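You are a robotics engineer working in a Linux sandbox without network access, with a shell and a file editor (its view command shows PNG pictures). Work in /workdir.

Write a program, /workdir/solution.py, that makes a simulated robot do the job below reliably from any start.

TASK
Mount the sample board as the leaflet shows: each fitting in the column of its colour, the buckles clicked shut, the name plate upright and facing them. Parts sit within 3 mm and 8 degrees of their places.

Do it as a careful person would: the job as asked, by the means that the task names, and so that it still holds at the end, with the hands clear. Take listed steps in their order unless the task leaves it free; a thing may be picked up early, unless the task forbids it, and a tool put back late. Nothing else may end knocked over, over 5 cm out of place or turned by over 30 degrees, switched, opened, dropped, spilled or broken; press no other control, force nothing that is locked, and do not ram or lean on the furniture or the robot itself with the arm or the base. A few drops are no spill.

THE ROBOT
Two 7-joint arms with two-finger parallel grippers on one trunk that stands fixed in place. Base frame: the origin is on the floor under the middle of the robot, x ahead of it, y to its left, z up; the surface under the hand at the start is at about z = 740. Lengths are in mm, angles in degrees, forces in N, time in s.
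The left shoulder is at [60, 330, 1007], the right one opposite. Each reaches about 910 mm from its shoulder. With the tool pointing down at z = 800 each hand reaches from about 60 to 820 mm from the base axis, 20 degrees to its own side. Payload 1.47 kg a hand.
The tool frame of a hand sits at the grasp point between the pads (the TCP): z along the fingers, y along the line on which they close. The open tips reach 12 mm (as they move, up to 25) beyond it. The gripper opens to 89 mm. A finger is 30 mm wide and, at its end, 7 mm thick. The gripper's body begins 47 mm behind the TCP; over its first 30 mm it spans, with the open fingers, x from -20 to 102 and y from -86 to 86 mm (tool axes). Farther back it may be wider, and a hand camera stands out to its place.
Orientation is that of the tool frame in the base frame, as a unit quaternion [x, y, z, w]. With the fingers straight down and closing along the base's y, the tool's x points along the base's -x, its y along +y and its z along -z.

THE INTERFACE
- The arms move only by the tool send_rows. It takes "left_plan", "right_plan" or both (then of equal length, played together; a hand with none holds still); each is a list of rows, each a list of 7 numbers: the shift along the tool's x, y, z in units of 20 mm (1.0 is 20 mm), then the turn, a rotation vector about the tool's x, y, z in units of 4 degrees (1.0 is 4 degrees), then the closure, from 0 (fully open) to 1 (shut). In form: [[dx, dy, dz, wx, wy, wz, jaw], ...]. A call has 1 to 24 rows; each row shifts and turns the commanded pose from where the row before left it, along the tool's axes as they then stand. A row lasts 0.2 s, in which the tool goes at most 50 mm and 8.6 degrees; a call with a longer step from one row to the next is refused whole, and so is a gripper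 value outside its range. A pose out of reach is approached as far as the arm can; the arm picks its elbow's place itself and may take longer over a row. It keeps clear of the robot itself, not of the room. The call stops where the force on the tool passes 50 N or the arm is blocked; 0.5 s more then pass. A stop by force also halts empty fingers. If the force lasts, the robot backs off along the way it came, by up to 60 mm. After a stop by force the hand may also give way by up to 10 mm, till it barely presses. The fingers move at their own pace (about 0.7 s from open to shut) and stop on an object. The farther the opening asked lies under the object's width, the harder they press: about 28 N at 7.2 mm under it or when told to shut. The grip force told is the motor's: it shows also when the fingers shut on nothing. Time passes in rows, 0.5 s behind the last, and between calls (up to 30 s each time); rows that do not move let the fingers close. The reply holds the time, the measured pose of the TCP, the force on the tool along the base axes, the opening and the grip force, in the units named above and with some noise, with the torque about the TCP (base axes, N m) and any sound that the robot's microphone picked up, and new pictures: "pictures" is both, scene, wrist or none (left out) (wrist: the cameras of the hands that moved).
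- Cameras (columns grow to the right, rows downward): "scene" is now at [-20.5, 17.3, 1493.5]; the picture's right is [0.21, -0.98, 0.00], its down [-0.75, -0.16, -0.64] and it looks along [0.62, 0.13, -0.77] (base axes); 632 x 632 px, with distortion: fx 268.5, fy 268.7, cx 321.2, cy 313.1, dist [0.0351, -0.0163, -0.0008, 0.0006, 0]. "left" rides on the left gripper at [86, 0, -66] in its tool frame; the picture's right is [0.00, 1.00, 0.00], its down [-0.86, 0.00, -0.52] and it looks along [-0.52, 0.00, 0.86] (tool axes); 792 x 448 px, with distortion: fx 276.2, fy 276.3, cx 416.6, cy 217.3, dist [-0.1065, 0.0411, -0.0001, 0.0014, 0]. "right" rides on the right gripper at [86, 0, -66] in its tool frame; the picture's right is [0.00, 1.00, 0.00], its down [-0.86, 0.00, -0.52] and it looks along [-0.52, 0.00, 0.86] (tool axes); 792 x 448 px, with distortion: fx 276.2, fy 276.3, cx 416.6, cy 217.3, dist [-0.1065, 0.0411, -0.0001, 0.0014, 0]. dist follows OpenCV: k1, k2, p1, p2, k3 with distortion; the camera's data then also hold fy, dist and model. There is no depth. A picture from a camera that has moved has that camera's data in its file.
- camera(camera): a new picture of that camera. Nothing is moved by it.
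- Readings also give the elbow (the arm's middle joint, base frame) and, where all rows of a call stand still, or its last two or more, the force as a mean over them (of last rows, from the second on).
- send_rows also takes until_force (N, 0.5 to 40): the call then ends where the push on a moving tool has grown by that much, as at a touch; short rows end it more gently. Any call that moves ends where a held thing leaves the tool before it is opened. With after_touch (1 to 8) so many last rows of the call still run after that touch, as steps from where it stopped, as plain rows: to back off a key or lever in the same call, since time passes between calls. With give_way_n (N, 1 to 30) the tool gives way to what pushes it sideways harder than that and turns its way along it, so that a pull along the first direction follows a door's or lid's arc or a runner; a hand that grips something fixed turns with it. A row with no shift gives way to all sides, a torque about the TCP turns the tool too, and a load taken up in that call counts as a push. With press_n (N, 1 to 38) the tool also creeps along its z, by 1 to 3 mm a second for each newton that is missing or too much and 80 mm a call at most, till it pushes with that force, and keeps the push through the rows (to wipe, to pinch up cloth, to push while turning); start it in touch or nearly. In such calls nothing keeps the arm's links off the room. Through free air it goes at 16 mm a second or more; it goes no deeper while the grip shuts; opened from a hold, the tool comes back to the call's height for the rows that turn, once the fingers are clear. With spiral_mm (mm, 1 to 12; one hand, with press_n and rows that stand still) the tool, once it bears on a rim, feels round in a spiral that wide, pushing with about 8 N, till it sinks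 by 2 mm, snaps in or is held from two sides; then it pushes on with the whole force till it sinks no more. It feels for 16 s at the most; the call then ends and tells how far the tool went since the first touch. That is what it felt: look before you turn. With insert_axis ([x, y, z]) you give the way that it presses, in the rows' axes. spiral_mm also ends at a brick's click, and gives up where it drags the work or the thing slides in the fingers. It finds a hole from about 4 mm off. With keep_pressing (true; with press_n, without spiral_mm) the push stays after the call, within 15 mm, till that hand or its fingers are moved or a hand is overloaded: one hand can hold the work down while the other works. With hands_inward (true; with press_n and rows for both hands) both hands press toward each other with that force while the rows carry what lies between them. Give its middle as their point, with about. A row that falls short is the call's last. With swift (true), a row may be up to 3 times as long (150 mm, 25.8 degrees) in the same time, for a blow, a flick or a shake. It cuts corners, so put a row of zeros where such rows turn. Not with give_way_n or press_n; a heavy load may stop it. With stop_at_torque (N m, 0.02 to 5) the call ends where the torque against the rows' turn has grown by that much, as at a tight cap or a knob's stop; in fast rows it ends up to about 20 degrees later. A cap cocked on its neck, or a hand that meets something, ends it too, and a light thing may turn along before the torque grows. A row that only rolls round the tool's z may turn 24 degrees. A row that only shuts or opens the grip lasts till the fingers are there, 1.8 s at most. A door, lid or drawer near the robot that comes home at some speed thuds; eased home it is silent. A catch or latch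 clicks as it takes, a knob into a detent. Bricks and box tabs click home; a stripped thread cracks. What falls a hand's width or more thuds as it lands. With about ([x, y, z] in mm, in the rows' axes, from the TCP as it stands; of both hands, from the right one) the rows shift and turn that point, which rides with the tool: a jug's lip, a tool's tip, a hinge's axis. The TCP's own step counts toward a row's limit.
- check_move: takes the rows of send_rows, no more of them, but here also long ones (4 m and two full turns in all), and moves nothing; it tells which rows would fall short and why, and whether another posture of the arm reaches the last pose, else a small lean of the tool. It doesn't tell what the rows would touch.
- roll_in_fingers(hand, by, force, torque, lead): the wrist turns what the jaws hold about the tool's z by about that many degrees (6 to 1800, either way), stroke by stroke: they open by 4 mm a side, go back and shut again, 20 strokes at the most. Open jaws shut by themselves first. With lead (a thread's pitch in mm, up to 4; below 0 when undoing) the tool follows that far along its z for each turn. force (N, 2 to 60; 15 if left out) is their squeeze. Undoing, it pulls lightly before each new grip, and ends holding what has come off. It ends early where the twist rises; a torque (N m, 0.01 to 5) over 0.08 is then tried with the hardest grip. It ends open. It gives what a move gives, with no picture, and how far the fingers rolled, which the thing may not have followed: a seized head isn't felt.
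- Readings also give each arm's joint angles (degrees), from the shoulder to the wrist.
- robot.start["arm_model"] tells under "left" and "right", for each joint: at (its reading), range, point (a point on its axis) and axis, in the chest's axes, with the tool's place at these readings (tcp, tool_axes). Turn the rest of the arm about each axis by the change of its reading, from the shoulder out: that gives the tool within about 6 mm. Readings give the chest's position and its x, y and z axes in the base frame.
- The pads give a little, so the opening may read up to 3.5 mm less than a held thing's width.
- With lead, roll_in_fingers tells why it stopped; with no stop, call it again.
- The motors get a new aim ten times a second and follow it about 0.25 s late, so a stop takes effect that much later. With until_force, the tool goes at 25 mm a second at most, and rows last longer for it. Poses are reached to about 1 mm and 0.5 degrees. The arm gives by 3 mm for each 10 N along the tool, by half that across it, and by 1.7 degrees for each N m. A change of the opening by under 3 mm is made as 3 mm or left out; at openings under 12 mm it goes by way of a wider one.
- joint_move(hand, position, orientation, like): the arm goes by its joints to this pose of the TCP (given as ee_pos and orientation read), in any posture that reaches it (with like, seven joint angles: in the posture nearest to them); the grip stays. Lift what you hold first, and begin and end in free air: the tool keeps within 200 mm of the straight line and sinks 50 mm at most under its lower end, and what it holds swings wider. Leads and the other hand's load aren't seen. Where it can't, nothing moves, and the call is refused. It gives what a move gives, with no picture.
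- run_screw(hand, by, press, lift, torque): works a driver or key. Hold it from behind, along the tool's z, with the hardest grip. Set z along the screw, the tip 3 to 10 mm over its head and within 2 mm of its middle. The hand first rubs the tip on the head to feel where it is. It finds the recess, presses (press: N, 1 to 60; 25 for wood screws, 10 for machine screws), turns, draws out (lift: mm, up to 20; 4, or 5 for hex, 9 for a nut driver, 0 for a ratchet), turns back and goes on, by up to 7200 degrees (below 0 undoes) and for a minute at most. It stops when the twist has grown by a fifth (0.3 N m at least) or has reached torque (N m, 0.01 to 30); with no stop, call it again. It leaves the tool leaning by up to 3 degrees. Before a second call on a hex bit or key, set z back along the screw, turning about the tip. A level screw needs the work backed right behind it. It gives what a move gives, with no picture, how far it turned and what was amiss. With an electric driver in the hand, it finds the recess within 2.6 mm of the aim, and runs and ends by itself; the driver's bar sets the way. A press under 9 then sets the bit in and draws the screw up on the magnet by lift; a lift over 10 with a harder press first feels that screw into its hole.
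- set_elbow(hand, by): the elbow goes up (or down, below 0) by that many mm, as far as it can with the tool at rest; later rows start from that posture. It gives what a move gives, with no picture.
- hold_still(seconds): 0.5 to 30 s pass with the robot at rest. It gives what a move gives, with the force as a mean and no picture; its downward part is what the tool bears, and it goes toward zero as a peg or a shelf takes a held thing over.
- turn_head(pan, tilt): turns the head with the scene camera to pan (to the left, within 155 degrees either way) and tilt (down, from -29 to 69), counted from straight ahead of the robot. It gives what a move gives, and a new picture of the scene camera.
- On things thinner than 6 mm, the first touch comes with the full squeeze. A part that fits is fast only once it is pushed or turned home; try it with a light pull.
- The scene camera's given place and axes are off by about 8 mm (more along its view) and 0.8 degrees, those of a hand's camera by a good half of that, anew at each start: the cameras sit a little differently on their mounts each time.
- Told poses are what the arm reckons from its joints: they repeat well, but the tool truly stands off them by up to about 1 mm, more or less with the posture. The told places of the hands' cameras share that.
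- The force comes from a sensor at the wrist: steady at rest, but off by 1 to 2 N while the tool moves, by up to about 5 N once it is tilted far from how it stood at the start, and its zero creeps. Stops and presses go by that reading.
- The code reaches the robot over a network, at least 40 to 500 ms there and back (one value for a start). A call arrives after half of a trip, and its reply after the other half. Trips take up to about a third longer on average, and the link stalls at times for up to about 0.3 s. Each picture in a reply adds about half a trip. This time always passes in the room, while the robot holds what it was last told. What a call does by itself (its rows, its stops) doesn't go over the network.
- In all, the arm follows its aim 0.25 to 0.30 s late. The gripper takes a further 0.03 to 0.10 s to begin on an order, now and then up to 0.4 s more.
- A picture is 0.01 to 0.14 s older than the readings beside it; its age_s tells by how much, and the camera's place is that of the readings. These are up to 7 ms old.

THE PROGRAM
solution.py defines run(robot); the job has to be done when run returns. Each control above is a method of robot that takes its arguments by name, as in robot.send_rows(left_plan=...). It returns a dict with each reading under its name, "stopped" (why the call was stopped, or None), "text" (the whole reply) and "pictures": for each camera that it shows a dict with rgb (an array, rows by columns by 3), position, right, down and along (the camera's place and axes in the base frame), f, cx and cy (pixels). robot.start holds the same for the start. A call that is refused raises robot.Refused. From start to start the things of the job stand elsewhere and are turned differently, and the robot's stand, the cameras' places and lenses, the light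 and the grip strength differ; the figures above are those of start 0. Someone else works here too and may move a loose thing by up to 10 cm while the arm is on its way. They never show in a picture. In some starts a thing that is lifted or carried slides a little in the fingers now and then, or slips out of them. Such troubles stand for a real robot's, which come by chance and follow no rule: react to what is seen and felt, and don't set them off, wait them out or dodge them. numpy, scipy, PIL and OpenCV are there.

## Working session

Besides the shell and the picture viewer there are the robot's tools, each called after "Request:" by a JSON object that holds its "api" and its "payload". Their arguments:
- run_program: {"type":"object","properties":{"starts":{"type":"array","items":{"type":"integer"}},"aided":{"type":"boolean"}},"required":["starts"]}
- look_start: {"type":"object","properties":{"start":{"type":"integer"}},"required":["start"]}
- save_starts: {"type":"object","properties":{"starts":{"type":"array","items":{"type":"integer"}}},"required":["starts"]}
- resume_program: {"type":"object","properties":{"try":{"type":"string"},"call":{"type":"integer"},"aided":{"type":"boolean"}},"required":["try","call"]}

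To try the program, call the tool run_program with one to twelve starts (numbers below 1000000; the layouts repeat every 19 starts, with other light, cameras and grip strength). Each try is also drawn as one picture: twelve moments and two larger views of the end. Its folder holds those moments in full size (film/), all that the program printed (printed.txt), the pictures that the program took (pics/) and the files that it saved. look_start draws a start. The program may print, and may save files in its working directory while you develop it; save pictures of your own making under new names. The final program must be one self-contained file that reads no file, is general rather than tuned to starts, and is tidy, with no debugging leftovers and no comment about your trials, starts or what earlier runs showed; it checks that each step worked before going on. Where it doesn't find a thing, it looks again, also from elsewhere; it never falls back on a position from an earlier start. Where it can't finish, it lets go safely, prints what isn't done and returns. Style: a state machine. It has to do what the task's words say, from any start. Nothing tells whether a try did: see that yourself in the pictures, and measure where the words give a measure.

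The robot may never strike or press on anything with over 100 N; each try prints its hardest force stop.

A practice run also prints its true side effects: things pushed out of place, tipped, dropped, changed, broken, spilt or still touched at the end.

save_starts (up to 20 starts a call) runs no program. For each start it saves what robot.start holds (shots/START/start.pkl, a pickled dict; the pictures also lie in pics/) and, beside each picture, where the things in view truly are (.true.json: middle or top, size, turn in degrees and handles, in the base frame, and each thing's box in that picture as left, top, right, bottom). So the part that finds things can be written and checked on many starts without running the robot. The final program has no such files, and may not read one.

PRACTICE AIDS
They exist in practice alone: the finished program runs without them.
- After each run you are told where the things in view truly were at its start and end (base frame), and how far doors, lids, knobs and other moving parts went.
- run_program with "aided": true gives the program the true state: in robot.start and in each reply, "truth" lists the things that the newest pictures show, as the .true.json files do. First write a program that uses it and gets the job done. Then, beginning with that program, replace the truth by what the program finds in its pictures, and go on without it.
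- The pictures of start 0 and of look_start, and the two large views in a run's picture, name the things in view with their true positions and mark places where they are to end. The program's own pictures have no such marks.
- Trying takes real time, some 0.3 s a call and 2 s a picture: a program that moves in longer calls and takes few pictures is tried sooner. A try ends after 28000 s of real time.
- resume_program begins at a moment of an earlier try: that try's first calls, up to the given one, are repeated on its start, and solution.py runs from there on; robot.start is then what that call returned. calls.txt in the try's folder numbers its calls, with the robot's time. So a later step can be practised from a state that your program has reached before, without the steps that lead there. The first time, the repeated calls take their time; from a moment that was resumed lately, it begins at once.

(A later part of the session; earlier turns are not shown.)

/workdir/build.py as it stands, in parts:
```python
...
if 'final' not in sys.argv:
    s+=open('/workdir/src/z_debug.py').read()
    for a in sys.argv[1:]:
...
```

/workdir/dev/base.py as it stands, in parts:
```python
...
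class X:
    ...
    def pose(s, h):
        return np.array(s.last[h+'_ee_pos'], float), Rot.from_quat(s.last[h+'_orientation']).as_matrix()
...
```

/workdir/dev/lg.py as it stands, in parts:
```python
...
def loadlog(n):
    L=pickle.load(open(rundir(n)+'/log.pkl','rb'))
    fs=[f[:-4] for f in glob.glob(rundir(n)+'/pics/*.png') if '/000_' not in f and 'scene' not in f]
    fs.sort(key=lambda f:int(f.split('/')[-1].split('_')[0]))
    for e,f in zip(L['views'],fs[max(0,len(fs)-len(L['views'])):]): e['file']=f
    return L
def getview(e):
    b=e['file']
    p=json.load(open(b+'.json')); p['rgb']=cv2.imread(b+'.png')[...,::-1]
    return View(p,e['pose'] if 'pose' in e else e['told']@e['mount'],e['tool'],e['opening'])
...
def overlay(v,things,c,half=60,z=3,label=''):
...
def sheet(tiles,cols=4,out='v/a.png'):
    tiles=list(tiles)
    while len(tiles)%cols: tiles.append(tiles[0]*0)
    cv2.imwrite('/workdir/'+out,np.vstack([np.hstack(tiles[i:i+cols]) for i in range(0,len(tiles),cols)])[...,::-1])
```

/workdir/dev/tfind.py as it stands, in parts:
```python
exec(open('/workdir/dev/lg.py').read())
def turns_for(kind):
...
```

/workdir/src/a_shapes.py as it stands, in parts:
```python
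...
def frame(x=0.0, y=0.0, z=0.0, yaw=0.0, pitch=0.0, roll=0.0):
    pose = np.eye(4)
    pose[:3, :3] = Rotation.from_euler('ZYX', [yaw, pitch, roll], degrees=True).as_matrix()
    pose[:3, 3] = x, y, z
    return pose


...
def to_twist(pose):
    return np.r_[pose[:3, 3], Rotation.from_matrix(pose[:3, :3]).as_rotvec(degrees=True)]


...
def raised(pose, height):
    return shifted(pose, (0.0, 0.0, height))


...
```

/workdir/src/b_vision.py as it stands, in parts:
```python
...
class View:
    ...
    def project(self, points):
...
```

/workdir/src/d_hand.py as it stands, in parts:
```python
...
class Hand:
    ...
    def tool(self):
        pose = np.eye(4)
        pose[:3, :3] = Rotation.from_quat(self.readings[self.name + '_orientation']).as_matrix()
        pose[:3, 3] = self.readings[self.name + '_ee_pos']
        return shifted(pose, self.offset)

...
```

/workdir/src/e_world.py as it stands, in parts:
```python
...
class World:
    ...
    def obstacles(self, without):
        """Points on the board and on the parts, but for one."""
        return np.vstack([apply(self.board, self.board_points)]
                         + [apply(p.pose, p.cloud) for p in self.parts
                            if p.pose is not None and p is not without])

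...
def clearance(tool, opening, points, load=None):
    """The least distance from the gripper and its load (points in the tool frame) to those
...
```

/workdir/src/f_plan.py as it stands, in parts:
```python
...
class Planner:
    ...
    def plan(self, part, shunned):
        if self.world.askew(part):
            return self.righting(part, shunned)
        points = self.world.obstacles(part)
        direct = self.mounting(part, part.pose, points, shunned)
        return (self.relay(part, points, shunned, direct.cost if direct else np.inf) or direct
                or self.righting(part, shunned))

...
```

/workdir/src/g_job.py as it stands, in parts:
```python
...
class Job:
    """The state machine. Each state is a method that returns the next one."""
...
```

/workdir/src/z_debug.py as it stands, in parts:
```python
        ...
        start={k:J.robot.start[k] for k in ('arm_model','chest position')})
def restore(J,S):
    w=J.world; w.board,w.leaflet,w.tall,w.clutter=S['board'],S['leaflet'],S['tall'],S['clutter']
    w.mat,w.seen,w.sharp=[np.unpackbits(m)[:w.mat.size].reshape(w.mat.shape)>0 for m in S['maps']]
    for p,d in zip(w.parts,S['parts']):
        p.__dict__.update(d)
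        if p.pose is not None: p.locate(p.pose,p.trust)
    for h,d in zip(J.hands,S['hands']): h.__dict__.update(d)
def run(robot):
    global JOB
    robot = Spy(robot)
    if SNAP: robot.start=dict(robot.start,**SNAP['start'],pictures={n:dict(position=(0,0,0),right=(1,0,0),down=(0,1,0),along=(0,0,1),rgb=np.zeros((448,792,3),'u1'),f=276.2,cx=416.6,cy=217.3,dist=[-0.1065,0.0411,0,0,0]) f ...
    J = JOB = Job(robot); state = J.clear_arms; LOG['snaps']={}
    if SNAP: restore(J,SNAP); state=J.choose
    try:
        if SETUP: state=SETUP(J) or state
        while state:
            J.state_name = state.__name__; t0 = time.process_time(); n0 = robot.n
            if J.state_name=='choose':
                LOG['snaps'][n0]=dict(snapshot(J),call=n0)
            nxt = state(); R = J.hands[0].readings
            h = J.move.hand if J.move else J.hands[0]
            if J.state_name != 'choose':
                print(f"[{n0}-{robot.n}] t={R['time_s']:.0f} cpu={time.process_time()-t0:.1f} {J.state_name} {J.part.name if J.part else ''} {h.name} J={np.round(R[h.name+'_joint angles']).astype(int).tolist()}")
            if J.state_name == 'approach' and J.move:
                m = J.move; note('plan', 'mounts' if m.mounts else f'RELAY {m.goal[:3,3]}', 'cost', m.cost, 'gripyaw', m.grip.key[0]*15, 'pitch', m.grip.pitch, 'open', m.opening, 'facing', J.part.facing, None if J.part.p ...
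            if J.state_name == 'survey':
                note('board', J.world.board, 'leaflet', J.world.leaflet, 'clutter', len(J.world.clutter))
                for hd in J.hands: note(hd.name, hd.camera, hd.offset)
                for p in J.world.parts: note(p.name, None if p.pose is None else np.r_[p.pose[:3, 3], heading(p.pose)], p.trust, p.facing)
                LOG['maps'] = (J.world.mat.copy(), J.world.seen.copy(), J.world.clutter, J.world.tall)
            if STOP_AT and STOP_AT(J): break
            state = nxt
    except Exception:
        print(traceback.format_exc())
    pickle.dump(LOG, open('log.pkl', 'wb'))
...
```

```bash
cd /workdir && cut -c1-230 runs/016_start6/printed.txt | tail -n 150 | head -n 100
```

```text
[104-107] t=234 cpu=0.0 set_down name plate right J=[36, 46, -2, 81, -28, 76, 136]
    pinned name plate [ 578.07 -122.56  748.  ] 0.948 2375.379 [ 580.61 -123.39  739.77    0.01   -1.62    0.2 ]
    ripple 0.219 0.011 1526.256
    ripple 0.011 0.012 1540.799
[107-115] t=251 cpu=3.6 search name plate right J=[21, 29, 0, 96, 0, 55, 20]
    track name plate [-0.12 -0.02  0.    0.    0.    0.09] 0.971 0.999
[115-118] t=260 cpu=0.4 approach name plate right J=[20, 25, 2, 105, -1, 50, -68]
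    plan mounts cost 1.324 gripyaw 270 pitch 0 open 22.0 facing 1.0 [ 580.04 -123.41  740.      0.      0.      0.29]
    grasped 10.0 10.0 [-0.16 -0.    0.    0.    0.    0.2 ] [-0.16 -0.32 -0.13  0.    0.    0.2 ] [-0.2  0.5  0. ]
[118-121] t=265 cpu=0.0 grasp name plate right J=[20, 31, 2, 107, -2, 42, -68]
    board [ 0.17 -0.22  0.25 -0.15 -0.03 -0.26] 0.805
[121-126] t=273 cpu=0.1 carry name plate right J=[41, 50, 2, 69, -2, 61, -47]
    seated (0, 0) [ 0.3  -0.04  0.89  0.23 -0.05  0.14] [0.  0.  0.3] 10.0
[126-130] t=279 cpu=0.0 seat name plate right J=[41, 49, 2, 69, -2, 62, -47]
    board [-0.13  0.06  0.08  0.05  0.01 -0.35] 0.848
    track name plate [1.21 0.46 0.   0.   0.   0.31] 0.787 0.998
    ripple 0.222 0.01 1896.929
    confirm name plate (np.float64(1.296716742100829), np.float64(0.3132698407207215)) 1.0
[130-136] t=288 cpu=0.3 verify name plate right J=[43, 41, 1, 76, -1, 63, -136]
    track white barrel lock [-0.34  0.98  0.    0.    0.    0.  ] 0.964 0.895
[136-139] t=293 cpu=0.4 approach white barrel lock right J=[15, -18, 0, 158, 0, 41, -50]
    plan mounts cost 0.675 gripyaw 180 pitch 0 open 28.0 facing 0.6 [ 362.14 -245.13  740.      0.      0.     65.7 ]
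    grasped 16.0 16 [ 0.24 -0.11 -0.   -0.   -0.    0.  ] [ 0.24 -0.4  -0.12  0.19  0.12 -0.03] [ 0.2  0.5 -0.2]
[139-142] t=298 cpu=0.0 grasp white barrel lock right J=[16, -5, 0, 161, 0, 24, -51]
INJECTED white barrel lock [527.48  20.67 844.88] 5.022150726972132
[142-146] t=306 cpu=0.0 carry white barrel lock right J=[36, 29, 1, 98, -1, 53, -127]
The white barrel lock slipped out of the fingers.
[146-146] t=306 cpu=0.0 dropped white barrel lock right J=[36, 29, 1, 98, -1, 53, -127]
    pinned white barrel lock [526.12  22.3  764.  ] 0.915 267.438 [ 541.28   31.57  764.21  103.77   45.59 -108.25]
[146-153] t=318 cpu=2.7 search white barrel lock right J=[36, 23, 0, 105, 0, 52, 156]
[153-154] t=327 cpu=0.9 approach white barrel lock right J=[42, 20, 2, 126, 54, -3, -51]
    plan RELAY [580.   -79.88 748.05] cost 34.384 gripyaw 225 pitch 35 open 27.877 facing 0.0 [ 541.28   31.57  764.21  103.77   45.59 -108.25]
    grasped 16.0 15.877 [ 0.11 -0.13  0.   -0.   -0.   -0.  ] [ 0.1   0.   -0.32 -0.15 -0.15 -0.02] [ 1.1 -0.8 -0.6]
[154-157] t=332 cpu=0.0 grasp white barrel lock right J=[22, 31, 25, 125, 54, -15, -58]
[157-161] t=339 cpu=0.0 carry white barrel lock right J=[29, 26, -5, 122, -90, 12, 112]
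[161-164] t=343 cpu=0.0 set_down white barrel lock right J=[29, 23, -4, 124, -85, 12, 106]
    pinned white barrel lock [565.86 -81.65 748.  ] 0.968 363.477 [ 580.63  -83.67  748.    126.64    0.5  -125.57]
[164-172] t=362 cpu=2.4 search white barrel lock right J=[25, 23, -2, 106, 1, 52, 103]
[172-173] t=370 cpu=0.7 approach white barrel lock right J=[23, 16, 2, 127, -74, 14, -87]
    plan RELAY [595.   -95.12 746.46] cost 7.058 gripyaw 0 pitch -35 open 27.998 facing 0.0 [ 580.63  -83.67  748.    126.64    0.5  -125.57]
    grasped 15.6 15.998 [-0.   0.1 -0.  -0.  -0.   0. ] [-0.07  0.15 -0.17 -0.05  0.2  -0.1 ] [ 0.5  0.5 -0.7]
[173-176] t=375 cpu=0.0 grasp white barrel lock right J=[26, 27, -1, 122, -96, 12, -65]
[176-182] t=384 cpu=0.1 carry white barrel lock right J=[3, 40, 2, 105, 70, 59, -138]
[182-185] t=389 cpu=0.0 set_down white barrel lock right J=[3, 38, 2, 106, 70, 59, -137]
    pinned white barrel lock [601.72 -95.41 748.  ] 0.952 354.286 [595.9  -96.62 739.24  -1.51  -1.41   1.5 ]
[185-194] t=402 cpu=2.6 search white barrel lock right J=[23, 33, 0, 89, 0, 58, 23]
    track white barrel lock [-0.37  0.19  0.    0.    0.    0.  ] 0.935 0.847
[194-197] t=409 cpu=0.1 approach white barrel lock right J=[23, 29, 1, 98, -1, 53, -26]
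    plan mounts cost 0.699 gripyaw 180 pitch 0 open 28.0 facing 0.6 [595.16 -96.03 740.     0.     0.    47.11]
    grasped 16.0 16 [-0.17  0.16 -0.    0.   -0.   -0.  ] [-0.57 -0.1   0.18 -0.01 -0.26  0.02] [ 0.2  0.4 -0.1]
[197-200] t=414 cpu=0.0 grasp white barrel lock right J=[23, 36, 0, 100, -1, 44, -23]
    board [-0.19  0.08  0.14 -0.01  0.04 -0.21] 0.695
[200-205] t=422 cpu=0.1 carry white barrel lock right J=[37, 36, 2, 94, -1, 50, -141]
    seated (0, 0) [ 0.45  0.07 -0.49 -0.18 -0.09  0.2 ] [-0.5  0.   2.1] 16.0
[205-209] t=428 cpu=0.0 seat white barrel lock right J=[37, 35, 2, 94, -2, 51, -141]
    board [-0.09 -0.09 -0.01 -0.04  0.03 -0.24] 0.761
    track white barrel lock [0.04 0.32 0.   0.   0.   0.  ] 0.873 0.891
    confirm white barrel lock (np.float64(0.3190520375223406), np.float64(3.652835108971601)) 0.6
[209-211] t=430 cpu=0.1 verify white barrel lock right J=[37, 34, 3, 93, -2, 54, -141]
    track purple barrel lock [ 0.48 -0.24  0.    0.    0.    0.  ] 0.925 0.929
[211-215] t=435 cpu=0.3 approach purple barrel lock right J=[20, 14, 2, 120, -1, 45, -162]
    plan mounts cost 0.191 gripyaw 180 pitch 0 open 28.0 facing 0.6 [ 522.64 -141.77  740.     -0.     -0.   -173.42]
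    grasped 16.0 16 [-0.04  0.34 -0.    0.    0.    0.  ] [ 0.25  0.44 -0.42 -0.12  0.11 -0.04] [ 0.3  0.5 -0.1]
[215-218] t=441 cpu=0.0 grasp purple barrel lock right J=[20, 23, 2, 122, -2, 36, -163]
INJECTED purple barrel lock [545.68 115.47 844.98] 19.02833158985948
[218-222] t=447 cpu=0.0 carry purple barrel lock right J=[42, 45, 0, 72, 0, 63, -140]
The purple barrel lock slipped out of the fingers.
[222-222] t=447 cpu=0.0 dropped purple barrel lock right J=[42, 45, 0, 72, 0, 63, -140]
    pinned purple barrel lock [516.93  76.61 764.  ] 0.914 467.546 [514.47  62.86 763.69 -66.15  65.9   54.23]
[222-229] t=459 cpu=2.9 search purple barrel lock right J=[43, 38, -2, 81, 2, 61, 140]
[229-231] t=475 cpu=1.1 approach purple barrel lock left J=[17, 19, 0, 119, 48, 50, 62]
    plan RELAY [370.   115.06 762.22] cost 14.229 gripyaw 255 pitch -35 open 27.862 facing 0.0 [514.47  62.86 763.69 -66.15  65.9   54.23]
[231-234] t=479 cpu=0.0 grasp purple barrel lock left J=[16, 22, 1, 119, 51, 47, 58]
    pinned purple barrel lock [517.19  76.97 764.  ] 0.928 445.769 [514.96  62.25 763.81 -68.59  64.74  52.92]
[234-242] t=496 cpu=2.3 search purple barrel lock left J=[28, 14, -2, 118, 0, 48, 126]
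[242-243] t=502 cpu=1.1 approach purple barrel lock left J=[16, 18, 1, 120, 48, 49, 62]
    plan RELAY [370.   115.04 762.47] cost 18.431 gripyaw 255 pitch -35 open 27.929 facing 0.0 [514.96  62.25 763.81 -68.59  64.74  52.92]
[243-246] t=507 cpu=0.0 grasp purple barrel lock left J=[16, 22, 2, 120, 51, 46, 59]
    pinned purple barrel lock [516.65  77.25 764.  ] 0.905 415.825 [514.12  62.17 764.29 -66.99  67.77  55.47]
[246-254] t=522 cpu=2.4 search purple barrel lock left J=[26, 20, 0, 109, 0, 51, 46]
[254-255] t=527 cpu=1.1 approach purple barrel lock left J=[16, 18, 1, 120, 49, 49, 62]
    plan RELAY [370.   114.92 762.46] cost 24.759 gripyaw 255 pitch -35 open 27.81 facing 0.0 [514.12  62.17 764.29 -66.99  67.77  55.47]
[255-258] t=532 cpu=0.0 grasp purple barrel lock left J=[16, 22, 2, 120, 51, 46, 59]
    pinned purple barrel lock [516.4   77.31 764.  ] 0.904 410.817 [514.56  62.33 763.69 -67.11  66.46  55.83]
[258-266] t=547 cpu=2.1 search purple barrel lock left J=[27, 21, -1, 109, 0, 51, 46]
[266-267] t=553 cpu=0.9 approach purple barrel lock left J=[33, 23, 1, 108, -17, 57, -55]
    plan RELAY [610.    84.88 747.91] cost 29.834 gripyaw 75 pitch -15 open 27.821 facing 0.0 [514.56  62.33 763.69 -67.11  66.46  55.83]
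    grasped 15.6 15.821 [-0.15  0.02 -0.    0.   -0.    0.  ] [-0.28 -1.26  0.67 -0.09 -0.01 -0.31] [ 1.  -2.   0.8]
[267-270] t=558 cpu=0.0 grasp purple barrel lock left J=[33, 29, 1, 109, -18, 50, -52]
[270-274] t=565 cpu=0.0 carry purple barrel lock left J=[24, 35, 0, 106, -14, 26, -144]
[274-277] t=569 cpu=0.0 set_down purple barrel lock left J=[24, 33, 1, 106, -14, 28, -144]
    pinned purple barrel lock [623.26  84.99 748.  ] 0.945 413.678 [608.98  84.44 747.35  -5.86  88.91  -5.29]
[277-287] t=585 cpu=2.1 search purple barrel lock left J=[22, 35, -1, 86, 1, 59, 80]
[287-290] t=595 cpu=0.7 approach purple barrel lock left J=[22, 35, 2, 88, -1, 56, -156]
    plan RELAY [610.    84.88 747.94] cost 24.59 gripyaw 0 pitch 0 open 27.877 facing 0.0 [608.98  84.44 747.35  -5.86  88.91  -5.29]
    grasped 15.6 15.877 [-0.    0.04  0.    0.   -0.    0.  ] [ 0.22 -0.05  0.7   0.11  0.12 -0.19] [0.2 0.5 0.6]
[290-293] t=601 cpu=0.0 grasp purple barrel lock left J=[22, 42, 2, 90, -2, 47, -155]
[293-297] t=606 cpu=0.0 carry purple barrel lock left J=[22, 42, 2, 90, -2, 48, -155]
[297-300] t=610 cpu=0.0 set_down purple barrel lock left J=[21, 40, 3, 90, -2, 50, -155]
    pinned purple barrel lock [624.7   83.85 748.  ] 0.946 420.532 [610.25  83.59 747.24   1.16  88.63   2.68]
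```

```bash
cd /workdir && cat src/a_shapes.py
```

```text
"""Mounts the sample board in the leaflet's order.

Lengths are in mm and angles in degrees; poses are 4x4 matrices, in the base
frame unless named otherwise. The board's frame lies in the middle of its top,
x from the labels to the name plate. A part's frame lies in the middle of its
underside and has the board's axes once the part is mounted.
"""
import itertools

import cv2
import numpy as np
from scipy.ndimage import gaussian_filter1d, map_coordinates
from scipy.optimize import least_squares, linear_sum_assignment
from scipy.spatial.transform import Rotation

inv = np.linalg.inv
norm = np.linalg.norm


# ---------------------------------------------------------------- poses

def frame(x=0.0, y=0.0, z=0.0, yaw=0.0, pitch=0.0, roll=0.0):
    pose = np.eye(4)
    pose[:3, :3] = Rotation.from_euler('ZYX', [yaw, pitch, roll], degrees=True).as_matrix()
    pose[:3, 3] = x, y, z
    return pose


def from_twist(twist):
    """The pose of a shift and a rotation vector."""
    pose = np.eye(4)
    pose[:3, :3] = cv2.Rodrigues(np.radians(np.asarray(twist[3:], float)))[0]
    pose[:3, 3] = twist[:3]
    return pose


def to_twist(pose):
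    return np.r_[pose[:3, 3], Rotation.from_matrix(pose[:3, :3]).as_rotvec(degrees=True)]


def nudged(pose, twist):
    """The pose shifted along, and turned about, the base axes at its own origin."""
    out = pose.copy()
    out[:3, :3] = from_twist(twist)[:3, :3] @ pose[:3, :3]
    out[:3, 3] += twist[:3]
    return out


def shifted(pose, shift):
    out = pose.copy()
    out[:3, 3] += shift
    return out


def raised(pose, height):
    return shifted(pose, (0.0, 0.0, height))


def difference(pose, origin):
    """The twist that nudges origin to pose."""
    turn = Rotation.from_matrix(pose[:3, :3] @ origin[:3, :3].T)
    return np.r_[pose[:3, 3] - origin[:3, 3], turn.as_rotvec(degrees=True)]


def apply(pose, points):
    return np.asarray(points, float) @ pose[:3, :3].T + pose[:3, 3]


def heading(pose):
    return np.degrees(np.arctan2(pose[1, 0], pose[0, 0]))


def wrap(angle):
    return (angle + 180.0) % 360.0 - 180.0


def turned_like(pose, other):
    """The pose or its half turn, whichever heads more like the other."""
    return pose if abs(wrap(heading(pose) - heading(other))) <= 90 else pose @ frame(yaw=180)


# ---------------------------------------------------------------- shapes

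def rectangle(x0, x1, y0, y1):
    return np.array([(x0, y0), (x1, y0), (x1, y1), (x0, y1)], float)


def circle(radius, x=0.0, y=0.0, count=20):
    angles = np.arange(count) * 2 * np.pi / count
    return np.c_[x + radius * np.cos(angles), y + radius * np.sin(angles)]


def around(point, radius=18.0):
    """Four points round a point, on its level."""
    return point + np.c_[circle(radius, count=4), np.zeros(4)]


def dee(back, straight, front, half_width):
    """A D's outline: flat at x = back, with straight sides up to x = straight."""
    angles = np.radians(np.linspace(-90, 90, 15))
    bow = np.c_[straight + (front - straight) * np.cos(angles), half_width * np.sin(angles)]
    return np.vstack([[(back, -half_width)], bow, [(back, half_width)]])


def mirrored(half):
    """A whole outline from its half on the +y side, given from +x to -x."""
    half = np.array(half, float)
    return np.vstack([half, half[::-1] * (1, -1)])


class Shape:
    """Flat faces in groups. Painting goes from the far group to the near one,
    and within a group from the walls to the caps."""

    def __init__(self):
        self.points = np.zeros((0, 3))
        self.loops, self.normals, self.centres = [], [], []
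        self.groups, self.caps, self.inner = [], [], []

    def _ring(self, outline, z):
        first = len(self.points)
        self.points = np.vstack([self.points, np.c_[outline, np.broadcast_to(z, len(outline))]])
        return np.arange(first, len(self.points))

    def _face(self, loops, normal, group, cap, inner=False):
        self.loops.append(loops)
        self.normals.append(np.array(normal) / norm(normal))
        self.centres.append(self.points[loops[0]].mean(0))
        self.groups.append(group)
        self.caps.append(cap)
        self.inner.append(inner)

    def _walls(self, low, high, group, inner):
        for i in range(len(low)):
            quad = np.array([low[i - 1], low[i], high[i], high[i - 1]])
            a, b, c, d = self.points[quad]
            self._face([quad], np.cross(c - a, d - b) * (-1 if inner else 1), group, False, inner)

    def tube(self, levels, holes=(), group=0):
        """A body through anticlockwise outlines at rising heights, with holes right through it."""
        rings = [self._ring(outline, z) for z, outline in levels]
        for low, high in zip(rings, rings[1:]):
            self._walls(low, high, group, False)
        bottom, top = [rings[0]], [rings[-1]]
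        for hole in holes:
            bottom.append(self._ring(hole, levels[0][0]))
            top.append(self._ring(hole, levels[-1][0]))
            self._walls(bottom[-1], top[-1], group, True)
        self._face(bottom, (0, 0, -1), group, True)
        self._face(top, (0, 0, 1), group, True)
        return self

    def prism(self, outline, z0, z1, holes=(), group=0):
        return self.tube([(z0, outline), (z1, outline)], holes, group)

    def opening(self, points, normal, group=0):
        """A dark opening in a wall."""
        self._face([self._ring(points[:, :2], points[:, 2])], normal, group, True, True)
        return self

    def done(self):
        self.normals, self.centres = np.array(self.normals), np.array(self.centres)
        self.groups, self.caps, self.inner = map(np.array, (self.groups, self.caps, self.inner))
        self.group_centres = np.array([self.centres[self.groups == g].mean(0) for g in self.groups])
        self.low, self.high = self.points.min(0), self.points.max(0)
        self.middle = (self.low + self.high) / 2
        return self


PLATE_HEIGHT, LETTERING_Z = 32.0, 20.5
LOCK_HOLE_Z = 15.2


def plate_shape(_):
    return Shape().prism(rectangle(-5, 5, -50, 50), 0, PLATE_HEIGHT).done()


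def lock_shape(_):
    shape = Shape()
    for group, (radius, z0, z1) in enumerate(((8.0, 0, 21), (5.3, 21, 25), (7.3, 25, 30))):
        shape.prism(circle(radius), z0, z1, group=group)
    y, z = circle(2.6, 0, LOCK_HOLE_Z, 12).T
    for side in (1, -1):
        shape.opening(np.c_[side * np.sqrt(64 - y ** 2), y, z], (side, 0, 0))
    return shape.done()


def cord_end_shape(_):
    profile = ((0, 7.5), (5, 7.9), (12, 7.3), (19, 6.0))
    shape = Shape().tube([(z, circle(radius)) for z, radius in profile], [circle(3.2)])
    return shape.opening(np.c_[circle(5.0), np.full(20, -0.01)], (0, 0, -1)).done()


def ring_depth(strap):
    return 18.5 + strap * 0.285


def ring_shape(strap):
    back, front = -ring_depth(strap) / 2, ring_depth(strap) / 2
    hole = dee(back + 4.5, back + 9.5, front - 4.5, strap / 2)
    return Shape().prism(dee(back, back + 9.5, front, strap / 2 + 4.5), 0, 8, [hole]).done()


def slider_shape(strap):
    half = strap / 2
    slots = [rectangle(-8, -2, -half, half), rectangle(2, 8, -half, half)]
    return Shape().prism(rectangle(-12, 12, -half - 4, half + 4), 0, 8, slots).done()


def housing_shape(strap):
    half, wide = strap / 2, strap / 2 + 5
    outline = mirrored([(23, wide - 1), (12, wide - 1), (12, wide), (7, wide), (2, wide - 7),
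                        (-8, wide - 7), (-13.5, wide), (-23, wide)])
    shape = Shape().prism(outline, 0, 12, [rectangle(12, 18, -half, half)])
    y, z = rectangle(2 - wide, wide - 2, 2, 10).T
    return shape.opening(np.c_[np.full(4, -23.0), y, z], (-1, 0, 0)).done()


def plug_shape(strap):
    half, wide = strap / 2, strap / 2 + 5
    outline = mirrored([(-2, wide), (-9.3, wide), (-9.3, wide - 1), (-26, wide - 1)])
    shape = Shape().prism(outline, 0, 12, [rectangle(-21, -9.3, -half, half)])
    shape.prism(rectangle(-17, -13.3, -half, half), 3, 9)
    prong = np.array([(-2, -7.3), (26, -7.3), (26, -6), (19, -3.3), (-2, -3.3)]) + (0, wide)
    middle = mirrored([(24, 0.7), (20, 2), (-2, 2)])
    for outline in (prong, prong[::-1] * (1, -1), middle):
        shape.prism(outline, 2.5, 9.5, group=1)
    return shape.done()


# ---------------------------------------------------------------- the board and its parts

TABLE_Z = 740.0
BOARD_THICKNESS = 16.0
BOARD_HALF = np.array([131.0, 149.0])
FIELD_HALF = np.array([126.5, 144.1])
COLUMNS = {'white': (38.0, -95.0), 'purple': (32.0, 0.0), 'orange': (25.0, 95.0)}  # strap, y
SHAPES = {'name plate': plate_shape, 'barrel lock': lock_shape, 'cord end': cord_end_shape,
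          'strap ring': ring_shape, 'strap slider': slider_shape,
          'buckle housing': housing_shape, 'buckle prong': plug_shape}  # in the leaflet's order
HOLDER_HEIGHT = {'name plate': 8.3, 'barrel lock': 7.0, 'cord end': 13.0, 'strap ring': 6.0,
                 'strap slider': 8.0, 'buckle housing': 8.0, 'buckle prong': 10.0}
BOSS_X = 39.4


def place_on_board(kind, colour):
    """Where a part belongs, in the board's frame."""
    if kind == 'name plate':
        return frame(120.5)
    strap, y = COLUMNS[colour]
    x, aside = {'barrel lock': (92.5, 22), 'cord end': (92.5, -22),
                'strap ring': (BOSS_X - 5.45 + ring_depth(strap) / 2, 0), 'strap slider': (6.5, 0),
                'buckle housing': (-44.5, 0), 'buckle prong': (-65.5, 0)}[kind]
    return frame(x, y + aside)


def label_outline(colour):
    y = COLUMNS[colour][1]
    return rectangle(-124.1, -110.0, y - 37.6, y + 37.6)


def holder_outlines():
    """Outline, holes and height of each holder on the board."""
    holders = [(rectangle(110.5, 130.5, -55, 55), [rectangle(114.8, 126.2, -50.8, 50.8)], 8.3)]
    for strap, y in COLUMNS.values():
        half = strap / 2 - 1.05
        for x in (-29.5, 1.5, 11.5):
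            holders.append((rectangle(x - 2.15, x + 2.15, y - half, y + half), [], 8.0))
        front = BOSS_X + ring_depth(strap) - 10.9
        holders.append((dee(BOSS_X, BOSS_X + 3.9, front, half) + (0, y), [], 6.0))
        holders.append((circle(12, 92.5, y + 22), [circle(8.6, 92.5, y + 22)], 7.0))
        holders.append((circle(2.6, 92.5, y - 22, 8), [], 12.5))
    return holders


def holders_shape():
    shape = Shape()
    for outline, holes, height in holder_outlines():
        shape.prism(outline, 0, height, holes)
    return shape.done()


def slab(outline, z0, z1):
    """A flat body, its sides cut into short pieces so that they can bend with a lens."""
    pieces = np.linspace(outline, np.roll(outline, -1, 0), 10, endpoint=False, axis=1)
    return Shape().prism(pieces.reshape(-1, 2), z0, z1).done()


HOLDERS = holders_shape()
BOARD_OUTLINE = rectangle(*np.outer(BOARD_HALF, (-1, 1)).ravel())
FIELD_OUTLINE = rectangle(*np.outer(FIELD_HALF, (-1, 1)).ravel())
BOARD_PIECES = ([(slab(BOARD_OUTLINE, -BOARD_THICKNESS, 0), 'orange'), (slab(FIELD_OUTLINE, -0.1, 0), 'field')]
                + [(slab(label_outline(colour), 0, 0.1), colour) for colour in COLUMNS]
                + [(HOLDERS, 'white')])  # from the bottom up, with the colours they pass for


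# ---------------------------------------------------------------- the gripper

JAW_SPAN = 88.8
CAMERA_AT = (86.0, 0.0, -66.0)


def tip_depth(opening):
    """How far the finger tips reach beyond the TCP."""
    return np.interp(opening, [0, 8, 22, 36, 49, 62, 76, 89],
                     [24.3, 25.1, 25.3, 24.6, 22.9, 20.7, 17.2, 12.4])


def finger_boxes(opening):
    """The fingers as boxes (x0, x1, y0, y1, z0, z1) in the tool frame."""
    tip, pad = tip_depth(opening), opening / 2
    knuckle = np.interp(opening, [8, 27, 53, 89], [57, 65, 75, 87])
    one = [(pad, pad + 7, tip - 10, tip), (pad, pad + 13, tip - 36, tip - 10),
           (pad, pad + 24, tip - 48, tip - 36), (pad, (pad + 24 + knuckle) / 2, tip - 56, tip - 48),
           (pad, knuckle, -100, tip - 56)]
    return [(-15, 15, min(s * y0, s * y1), max(s * y0, s * y1), z0, z1)
            for y0, y1, z0, z1 in one for s in (1, -1)]


BODY_BOXES = [(-24, 32, -54, 54, -75, -47), (-40, 40, -54, 54, -330, -62),
              (30, 113, -16, 16, -110, -60), (-58, -30, -30, 30, -125, -78)]
BODY_CORNERS = np.vstack([list(itertools.product(b[:2], b[2:4], b[4:])) for b in BODY_BOXES])
```

```bash
cd /workdir && cat > /tmp/t.py <<'E'
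exec(open('dev/lg.py').read())
L=loadlog('16')
for n in (231,232,233,234,244,245,246,268,269,270):
    k,kw,r=L['calls'][n]; print(n,k,r['stopped'],r['left_ee_pos'],r['left_contact_force'],r['left_width'],len(kw.get('left_plan',[])))
print([ (i,e['call'],e['state'],e['part']) for i,e in enumerate(L['views'])][:45])
E
python /tmp/t.py; head -n 30 runs/016_start6/printed.txt | cut -c1-200
```

```text
231 joint_move None [518.2, 82.8, 845.0] [0.9, 0.0, 0.3] 88.7 0
232 send_rows None [518.5, 84.0, 814.4] [1.1, -0.1, -0.2] 27.5 1
233 send_rows stopped in row 9 (left hand): the force on the tool changed by as much as was asked; the commanded pose now lies on the row's line, as far along as the tool got [518.5, 83.2, 797.3] [0.7, -0.1, 1.0] 27.5 9
234 send_rows None [518.5, 83.5, 814.3] [0.6, 0.0, 0.2] 27.5 1
244 send_rows None [518.4, 82.2, 814.7] [0.8, 0.0, 0.7] 27.5 1
245 send_rows stopped in row 9 (left hand): the force on the tool changed by as much as was asked; the commanded pose now lies on the row's line, as far along as the tool got [519.4, 82.5, 796.7] [0.8, 0.7, 1.4] 27.5 9
246 send_rows None [517.7, 82.5, 813.7] [0.6, 0.5, -0.4] 27.5 1
268 send_rows None [517.0, 77.6, 810.4] [0.2, 0.5, 0.3] 27.5 1
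269 send_rows None [517.0, 78.1, 785.4] [0.3, 0.3, 0.1] 27.5 9
270 send_rows None [516.7, 76.6, 785.8] [1.0, -2.0, 0.8] 15.6 1
[(0, 57, 'find_front', 'name plate'), (1, 60, 'approach', 'name plate'), (2, 70, 'search', 'name plate'), (3, 72, 'search', 'name plate'), (4, 74, 'search', 'name plate'), (5, 89, 'search', 'name plate'), (6, 91, 'search', 'name plate'), (7, 93, 'search', 'name plate'), (8, 111, 'search', 'name plate'), (9, 113, 'search', 'name plate'), (10, 115, 'search', 'name plate'), (11, 118, 'approach', 'name plate'), (12, 126, 'carry', 'name plate'), (13, 132, 'verify', 'name plate'), (14, 136, 'verify', 'name plate'), (15, 139, 'approach', 'white barrel lock'), (16, 149, 'search', 'white barrel lock'), (17, 151, 'search', 'white barrel lock'), (18, 153, 'search', 'white barrel lock'), (19, 168, 'search', 'white barrel lock'), (20, 170, 'search', 'white barrel lock'), (21, 172, 'search', 'white barrel lock'), (22, 190, 'search', 'white barrel lock'), (23, 192, 'search', 'white barrel lock'), (24, 194, 'search', 'white barrel lock'), (25, 197, 'approach', 'white barrel lock'), (26, 205, 'carry', 'white barrel lock'), (27, 211, 'verify', 'white barrel lock'), (28, 215, 'approach', 'purple barrel lock'), (29, 225, 'search', 'purple barrel lock'), (30, 227, 'search', 'purple barrel lock'), (31, 229, 'search', 'purple barrel lock'), (32, 238, 'search', 'purple barrel lock'), (33, 240, 'search', 'purple barrel lock'), (34, 242, 'search', 'purple barrel lock'), (35, 250, 'search', 'purple barrel lock'), (36, 252, 'search', 'purple barrel lock'), (37, 254, 'search', 'purple barrel lock'), (38, 262, 'search', 'purple barrel lock'), (39, 264, 'search', 'purple barrel lock'), (40, 266, 'search', 'purple barrel lock'), (41, 281, 'search', 'purple barrel lock'), (42, 283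, 'search', 'purple barrel lock'), (43, 287, 'search', 'purple barrel lock'), (44, 304, 'search', 'purple barrel lock')]
    track name plate [1.07 0.29 0.   0.   0.   0.4 ] 0.963 0.999
    ripple 0.007 0.008 1275.833
[54-57] t=122 cpu=0.4 find_front name plate left J=[56, 34, -1, 88, 1, 58, -126]
    track name plate [-0.92 -0.55  0.    0.    0.   -0.03] 0.986 0.998
[57-60] t=127 cpu=0.5 approach name plate left J=[51, 38, 1, 83, -1, 59, -46]
    plan mounts cost 1.996 gripyaw 270 pitch 0 open 22.0 facing 1.0 [ 445.21 -170.09  740.      0.      0.    170.83]
    grasped 10.0 10.0 [ 0.07 -0.01 -0.   -0.    0.   -0.07] [ 0.19  0.39  0.08 -0.07  0.09 -0.07] [ 0.6  0.2 -0.1]
[60-63] t=133 cpu=0.0 grasp name plate left J=[51, 44, 2, 85, -1, 51, -46]
INJECTED name plate [513.5  -61.1  844.69] 9.566805155110712
[63-67] t=140 cpu=0.0 carry name plate left J=[40, 32, 0, 94, 0, 54, -7]
The name plate slipped out of the fingers.
[67-67] t=140 cpu=0.0 dropped name plate left J=[40, 32, 0, 94, 0, 54, -7]
    pinned name plate [546.6  -81.72 748.  ] 0.958 3075.649 [534.18 -94.32 744.61 -15.88  89.11  16.01]
    ripple 0.142 0.005 1407.399
    ripple 0.138 0.003 2304.965
    ripple 0.118 0.004 1441.584
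[67-74] t=155 cpu=4.2 search name plate left J=[40, 26, -1, 100, 0, 54, 138]
[74-75] t=164 cpu=0.8 approach name plate left J=[43, 63, 2, 38, -8, 92, -25]
    plan RELAY [579.91 -79.   790.01] cost 29.569 gripyaw 105 pitch -15 open 44.022 facing 0.0 [ 564.19  -83.21  744.54  116.11   20.91 -116.4 ]
    grasped 32.0 32.022 [ 0.49  0.18  0.   -0.   -0.   -0.  ] [ 0.33  0.46 -0.19 -0.04 -0.13 -0.05] [0.4 0.2 0.3]
[75-78] t=169 cpu=0.0 grasp name plate left J=[43, 66, 2, 46, -8, 82, -24]
[78-82] t=178 cpu=0.0 carry name plate left J=[54, 42, 1, 107, -114, 60, 151]
[82-85] t=182 cpu=0.0 set_down name plate left J=[54, 39, 2, 108, -113, 60, 149]
    pinned name plate [573.19 -74.09 748.  ] 0.9 1745.271 [578.82 -78.69 789.3   90.32   1.75   2.28]
    ripple 0.006 0.08 1118.861
    ripple 0.008 0.011 1157.361
[85-93] t=199 cpu=2.9 search name plate left J=[38, 51, -2, 52, 2, 77, 56]
[93-95] t=213 cpu=0.5 approach name plate right J=[4, 24, 1, 110, 64, 64, 52]
    plan RELAY [ 580.   -124.91  740.29] cost 6.56 gripyaw 90 pitch -55 open 22.6 facing 0.0 [578.82 -78.69 789.3   90.32   1.75   2.28]
    grasped 10.0 10.6 [ 0.32  0.01 -0.    0.    0.   -0.  ] [0.33 0.11 1.21 0.01 0.03 0.01] [ 1.8 -3.1  1. ]
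```

```bash
cd /workdir && cat > dev/off.py <<'E'
# offline job from a snapshot
exec(open('/workdir/dev/lg.py').read())
_src=open('/workdir/src/z_debug.py').read()
exec(_src[_src.index('def restore'):_src.index('def run(')])
class FakeRobot:
    class Refused(Exception): pass
def offline(run,call):
    L=loadlog(run); S=L['snaps'][call]; r=FakeRobot()
    r.start=dict(L['calls'][call][2],**S['start'],pictures={n:dict(position=(0,0,0),right=(1,0,0),down=(0,1,0),along=(0,0,1),rgb=np.zeros((448,792,3),'u1'),f=276.2,cx=416.6,cy=217.3,dist=[-0.1065,0.0411,0,0,0]) for n in ('left','right')})
    J=Job(r); restore(J,S); return J,L
E
cat > /tmp/t.py <<'E'
exec(open('dev/off.py').read())
J,L=offline('16',229); w=J.world; p=w.parts[2]
m=J.planner.plan(p,{}); tool=p.pose@m.grip.pose; print(m.cost,m.grip.key,to_twist(tool),m.opening)
pts=w.obstacles(p)
for h in range(0,20,2): print(h,clearance(raised(tool,h),m.opening,pts),clearance(tool@frame(z=-h),m.opening,pts))
e=L['views'][30]; v=getview(e); sheet([overlay(getview(e),[(p.shape,p.pose)],getview(e).project(p.middle),70,3) for e in L['views'][29:32]],3)
E
python /tmp/t.py
```

```text
14.228893501695925 (17, -35) [518.17  83.3  789.82 117.68  98.31 -37.1 ] 27.86168753213593
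0 2.559759939110677 2.559759939110677
2 1.4126070664086683 2.559759939110677
4 0.265454193706546 2.5597599391108474
6 0.0 2.559759939110677
8 0.0 2.559759939110677
10 0.1477221865196512 3.2216604736774848
12 1.7860262750975622 4.7121017796918405
14 3.424330363675587 6.482955356679047
16 5.0626344522536115 6.900151877759104
18 6.7009385408315225 6.900151877759156
```

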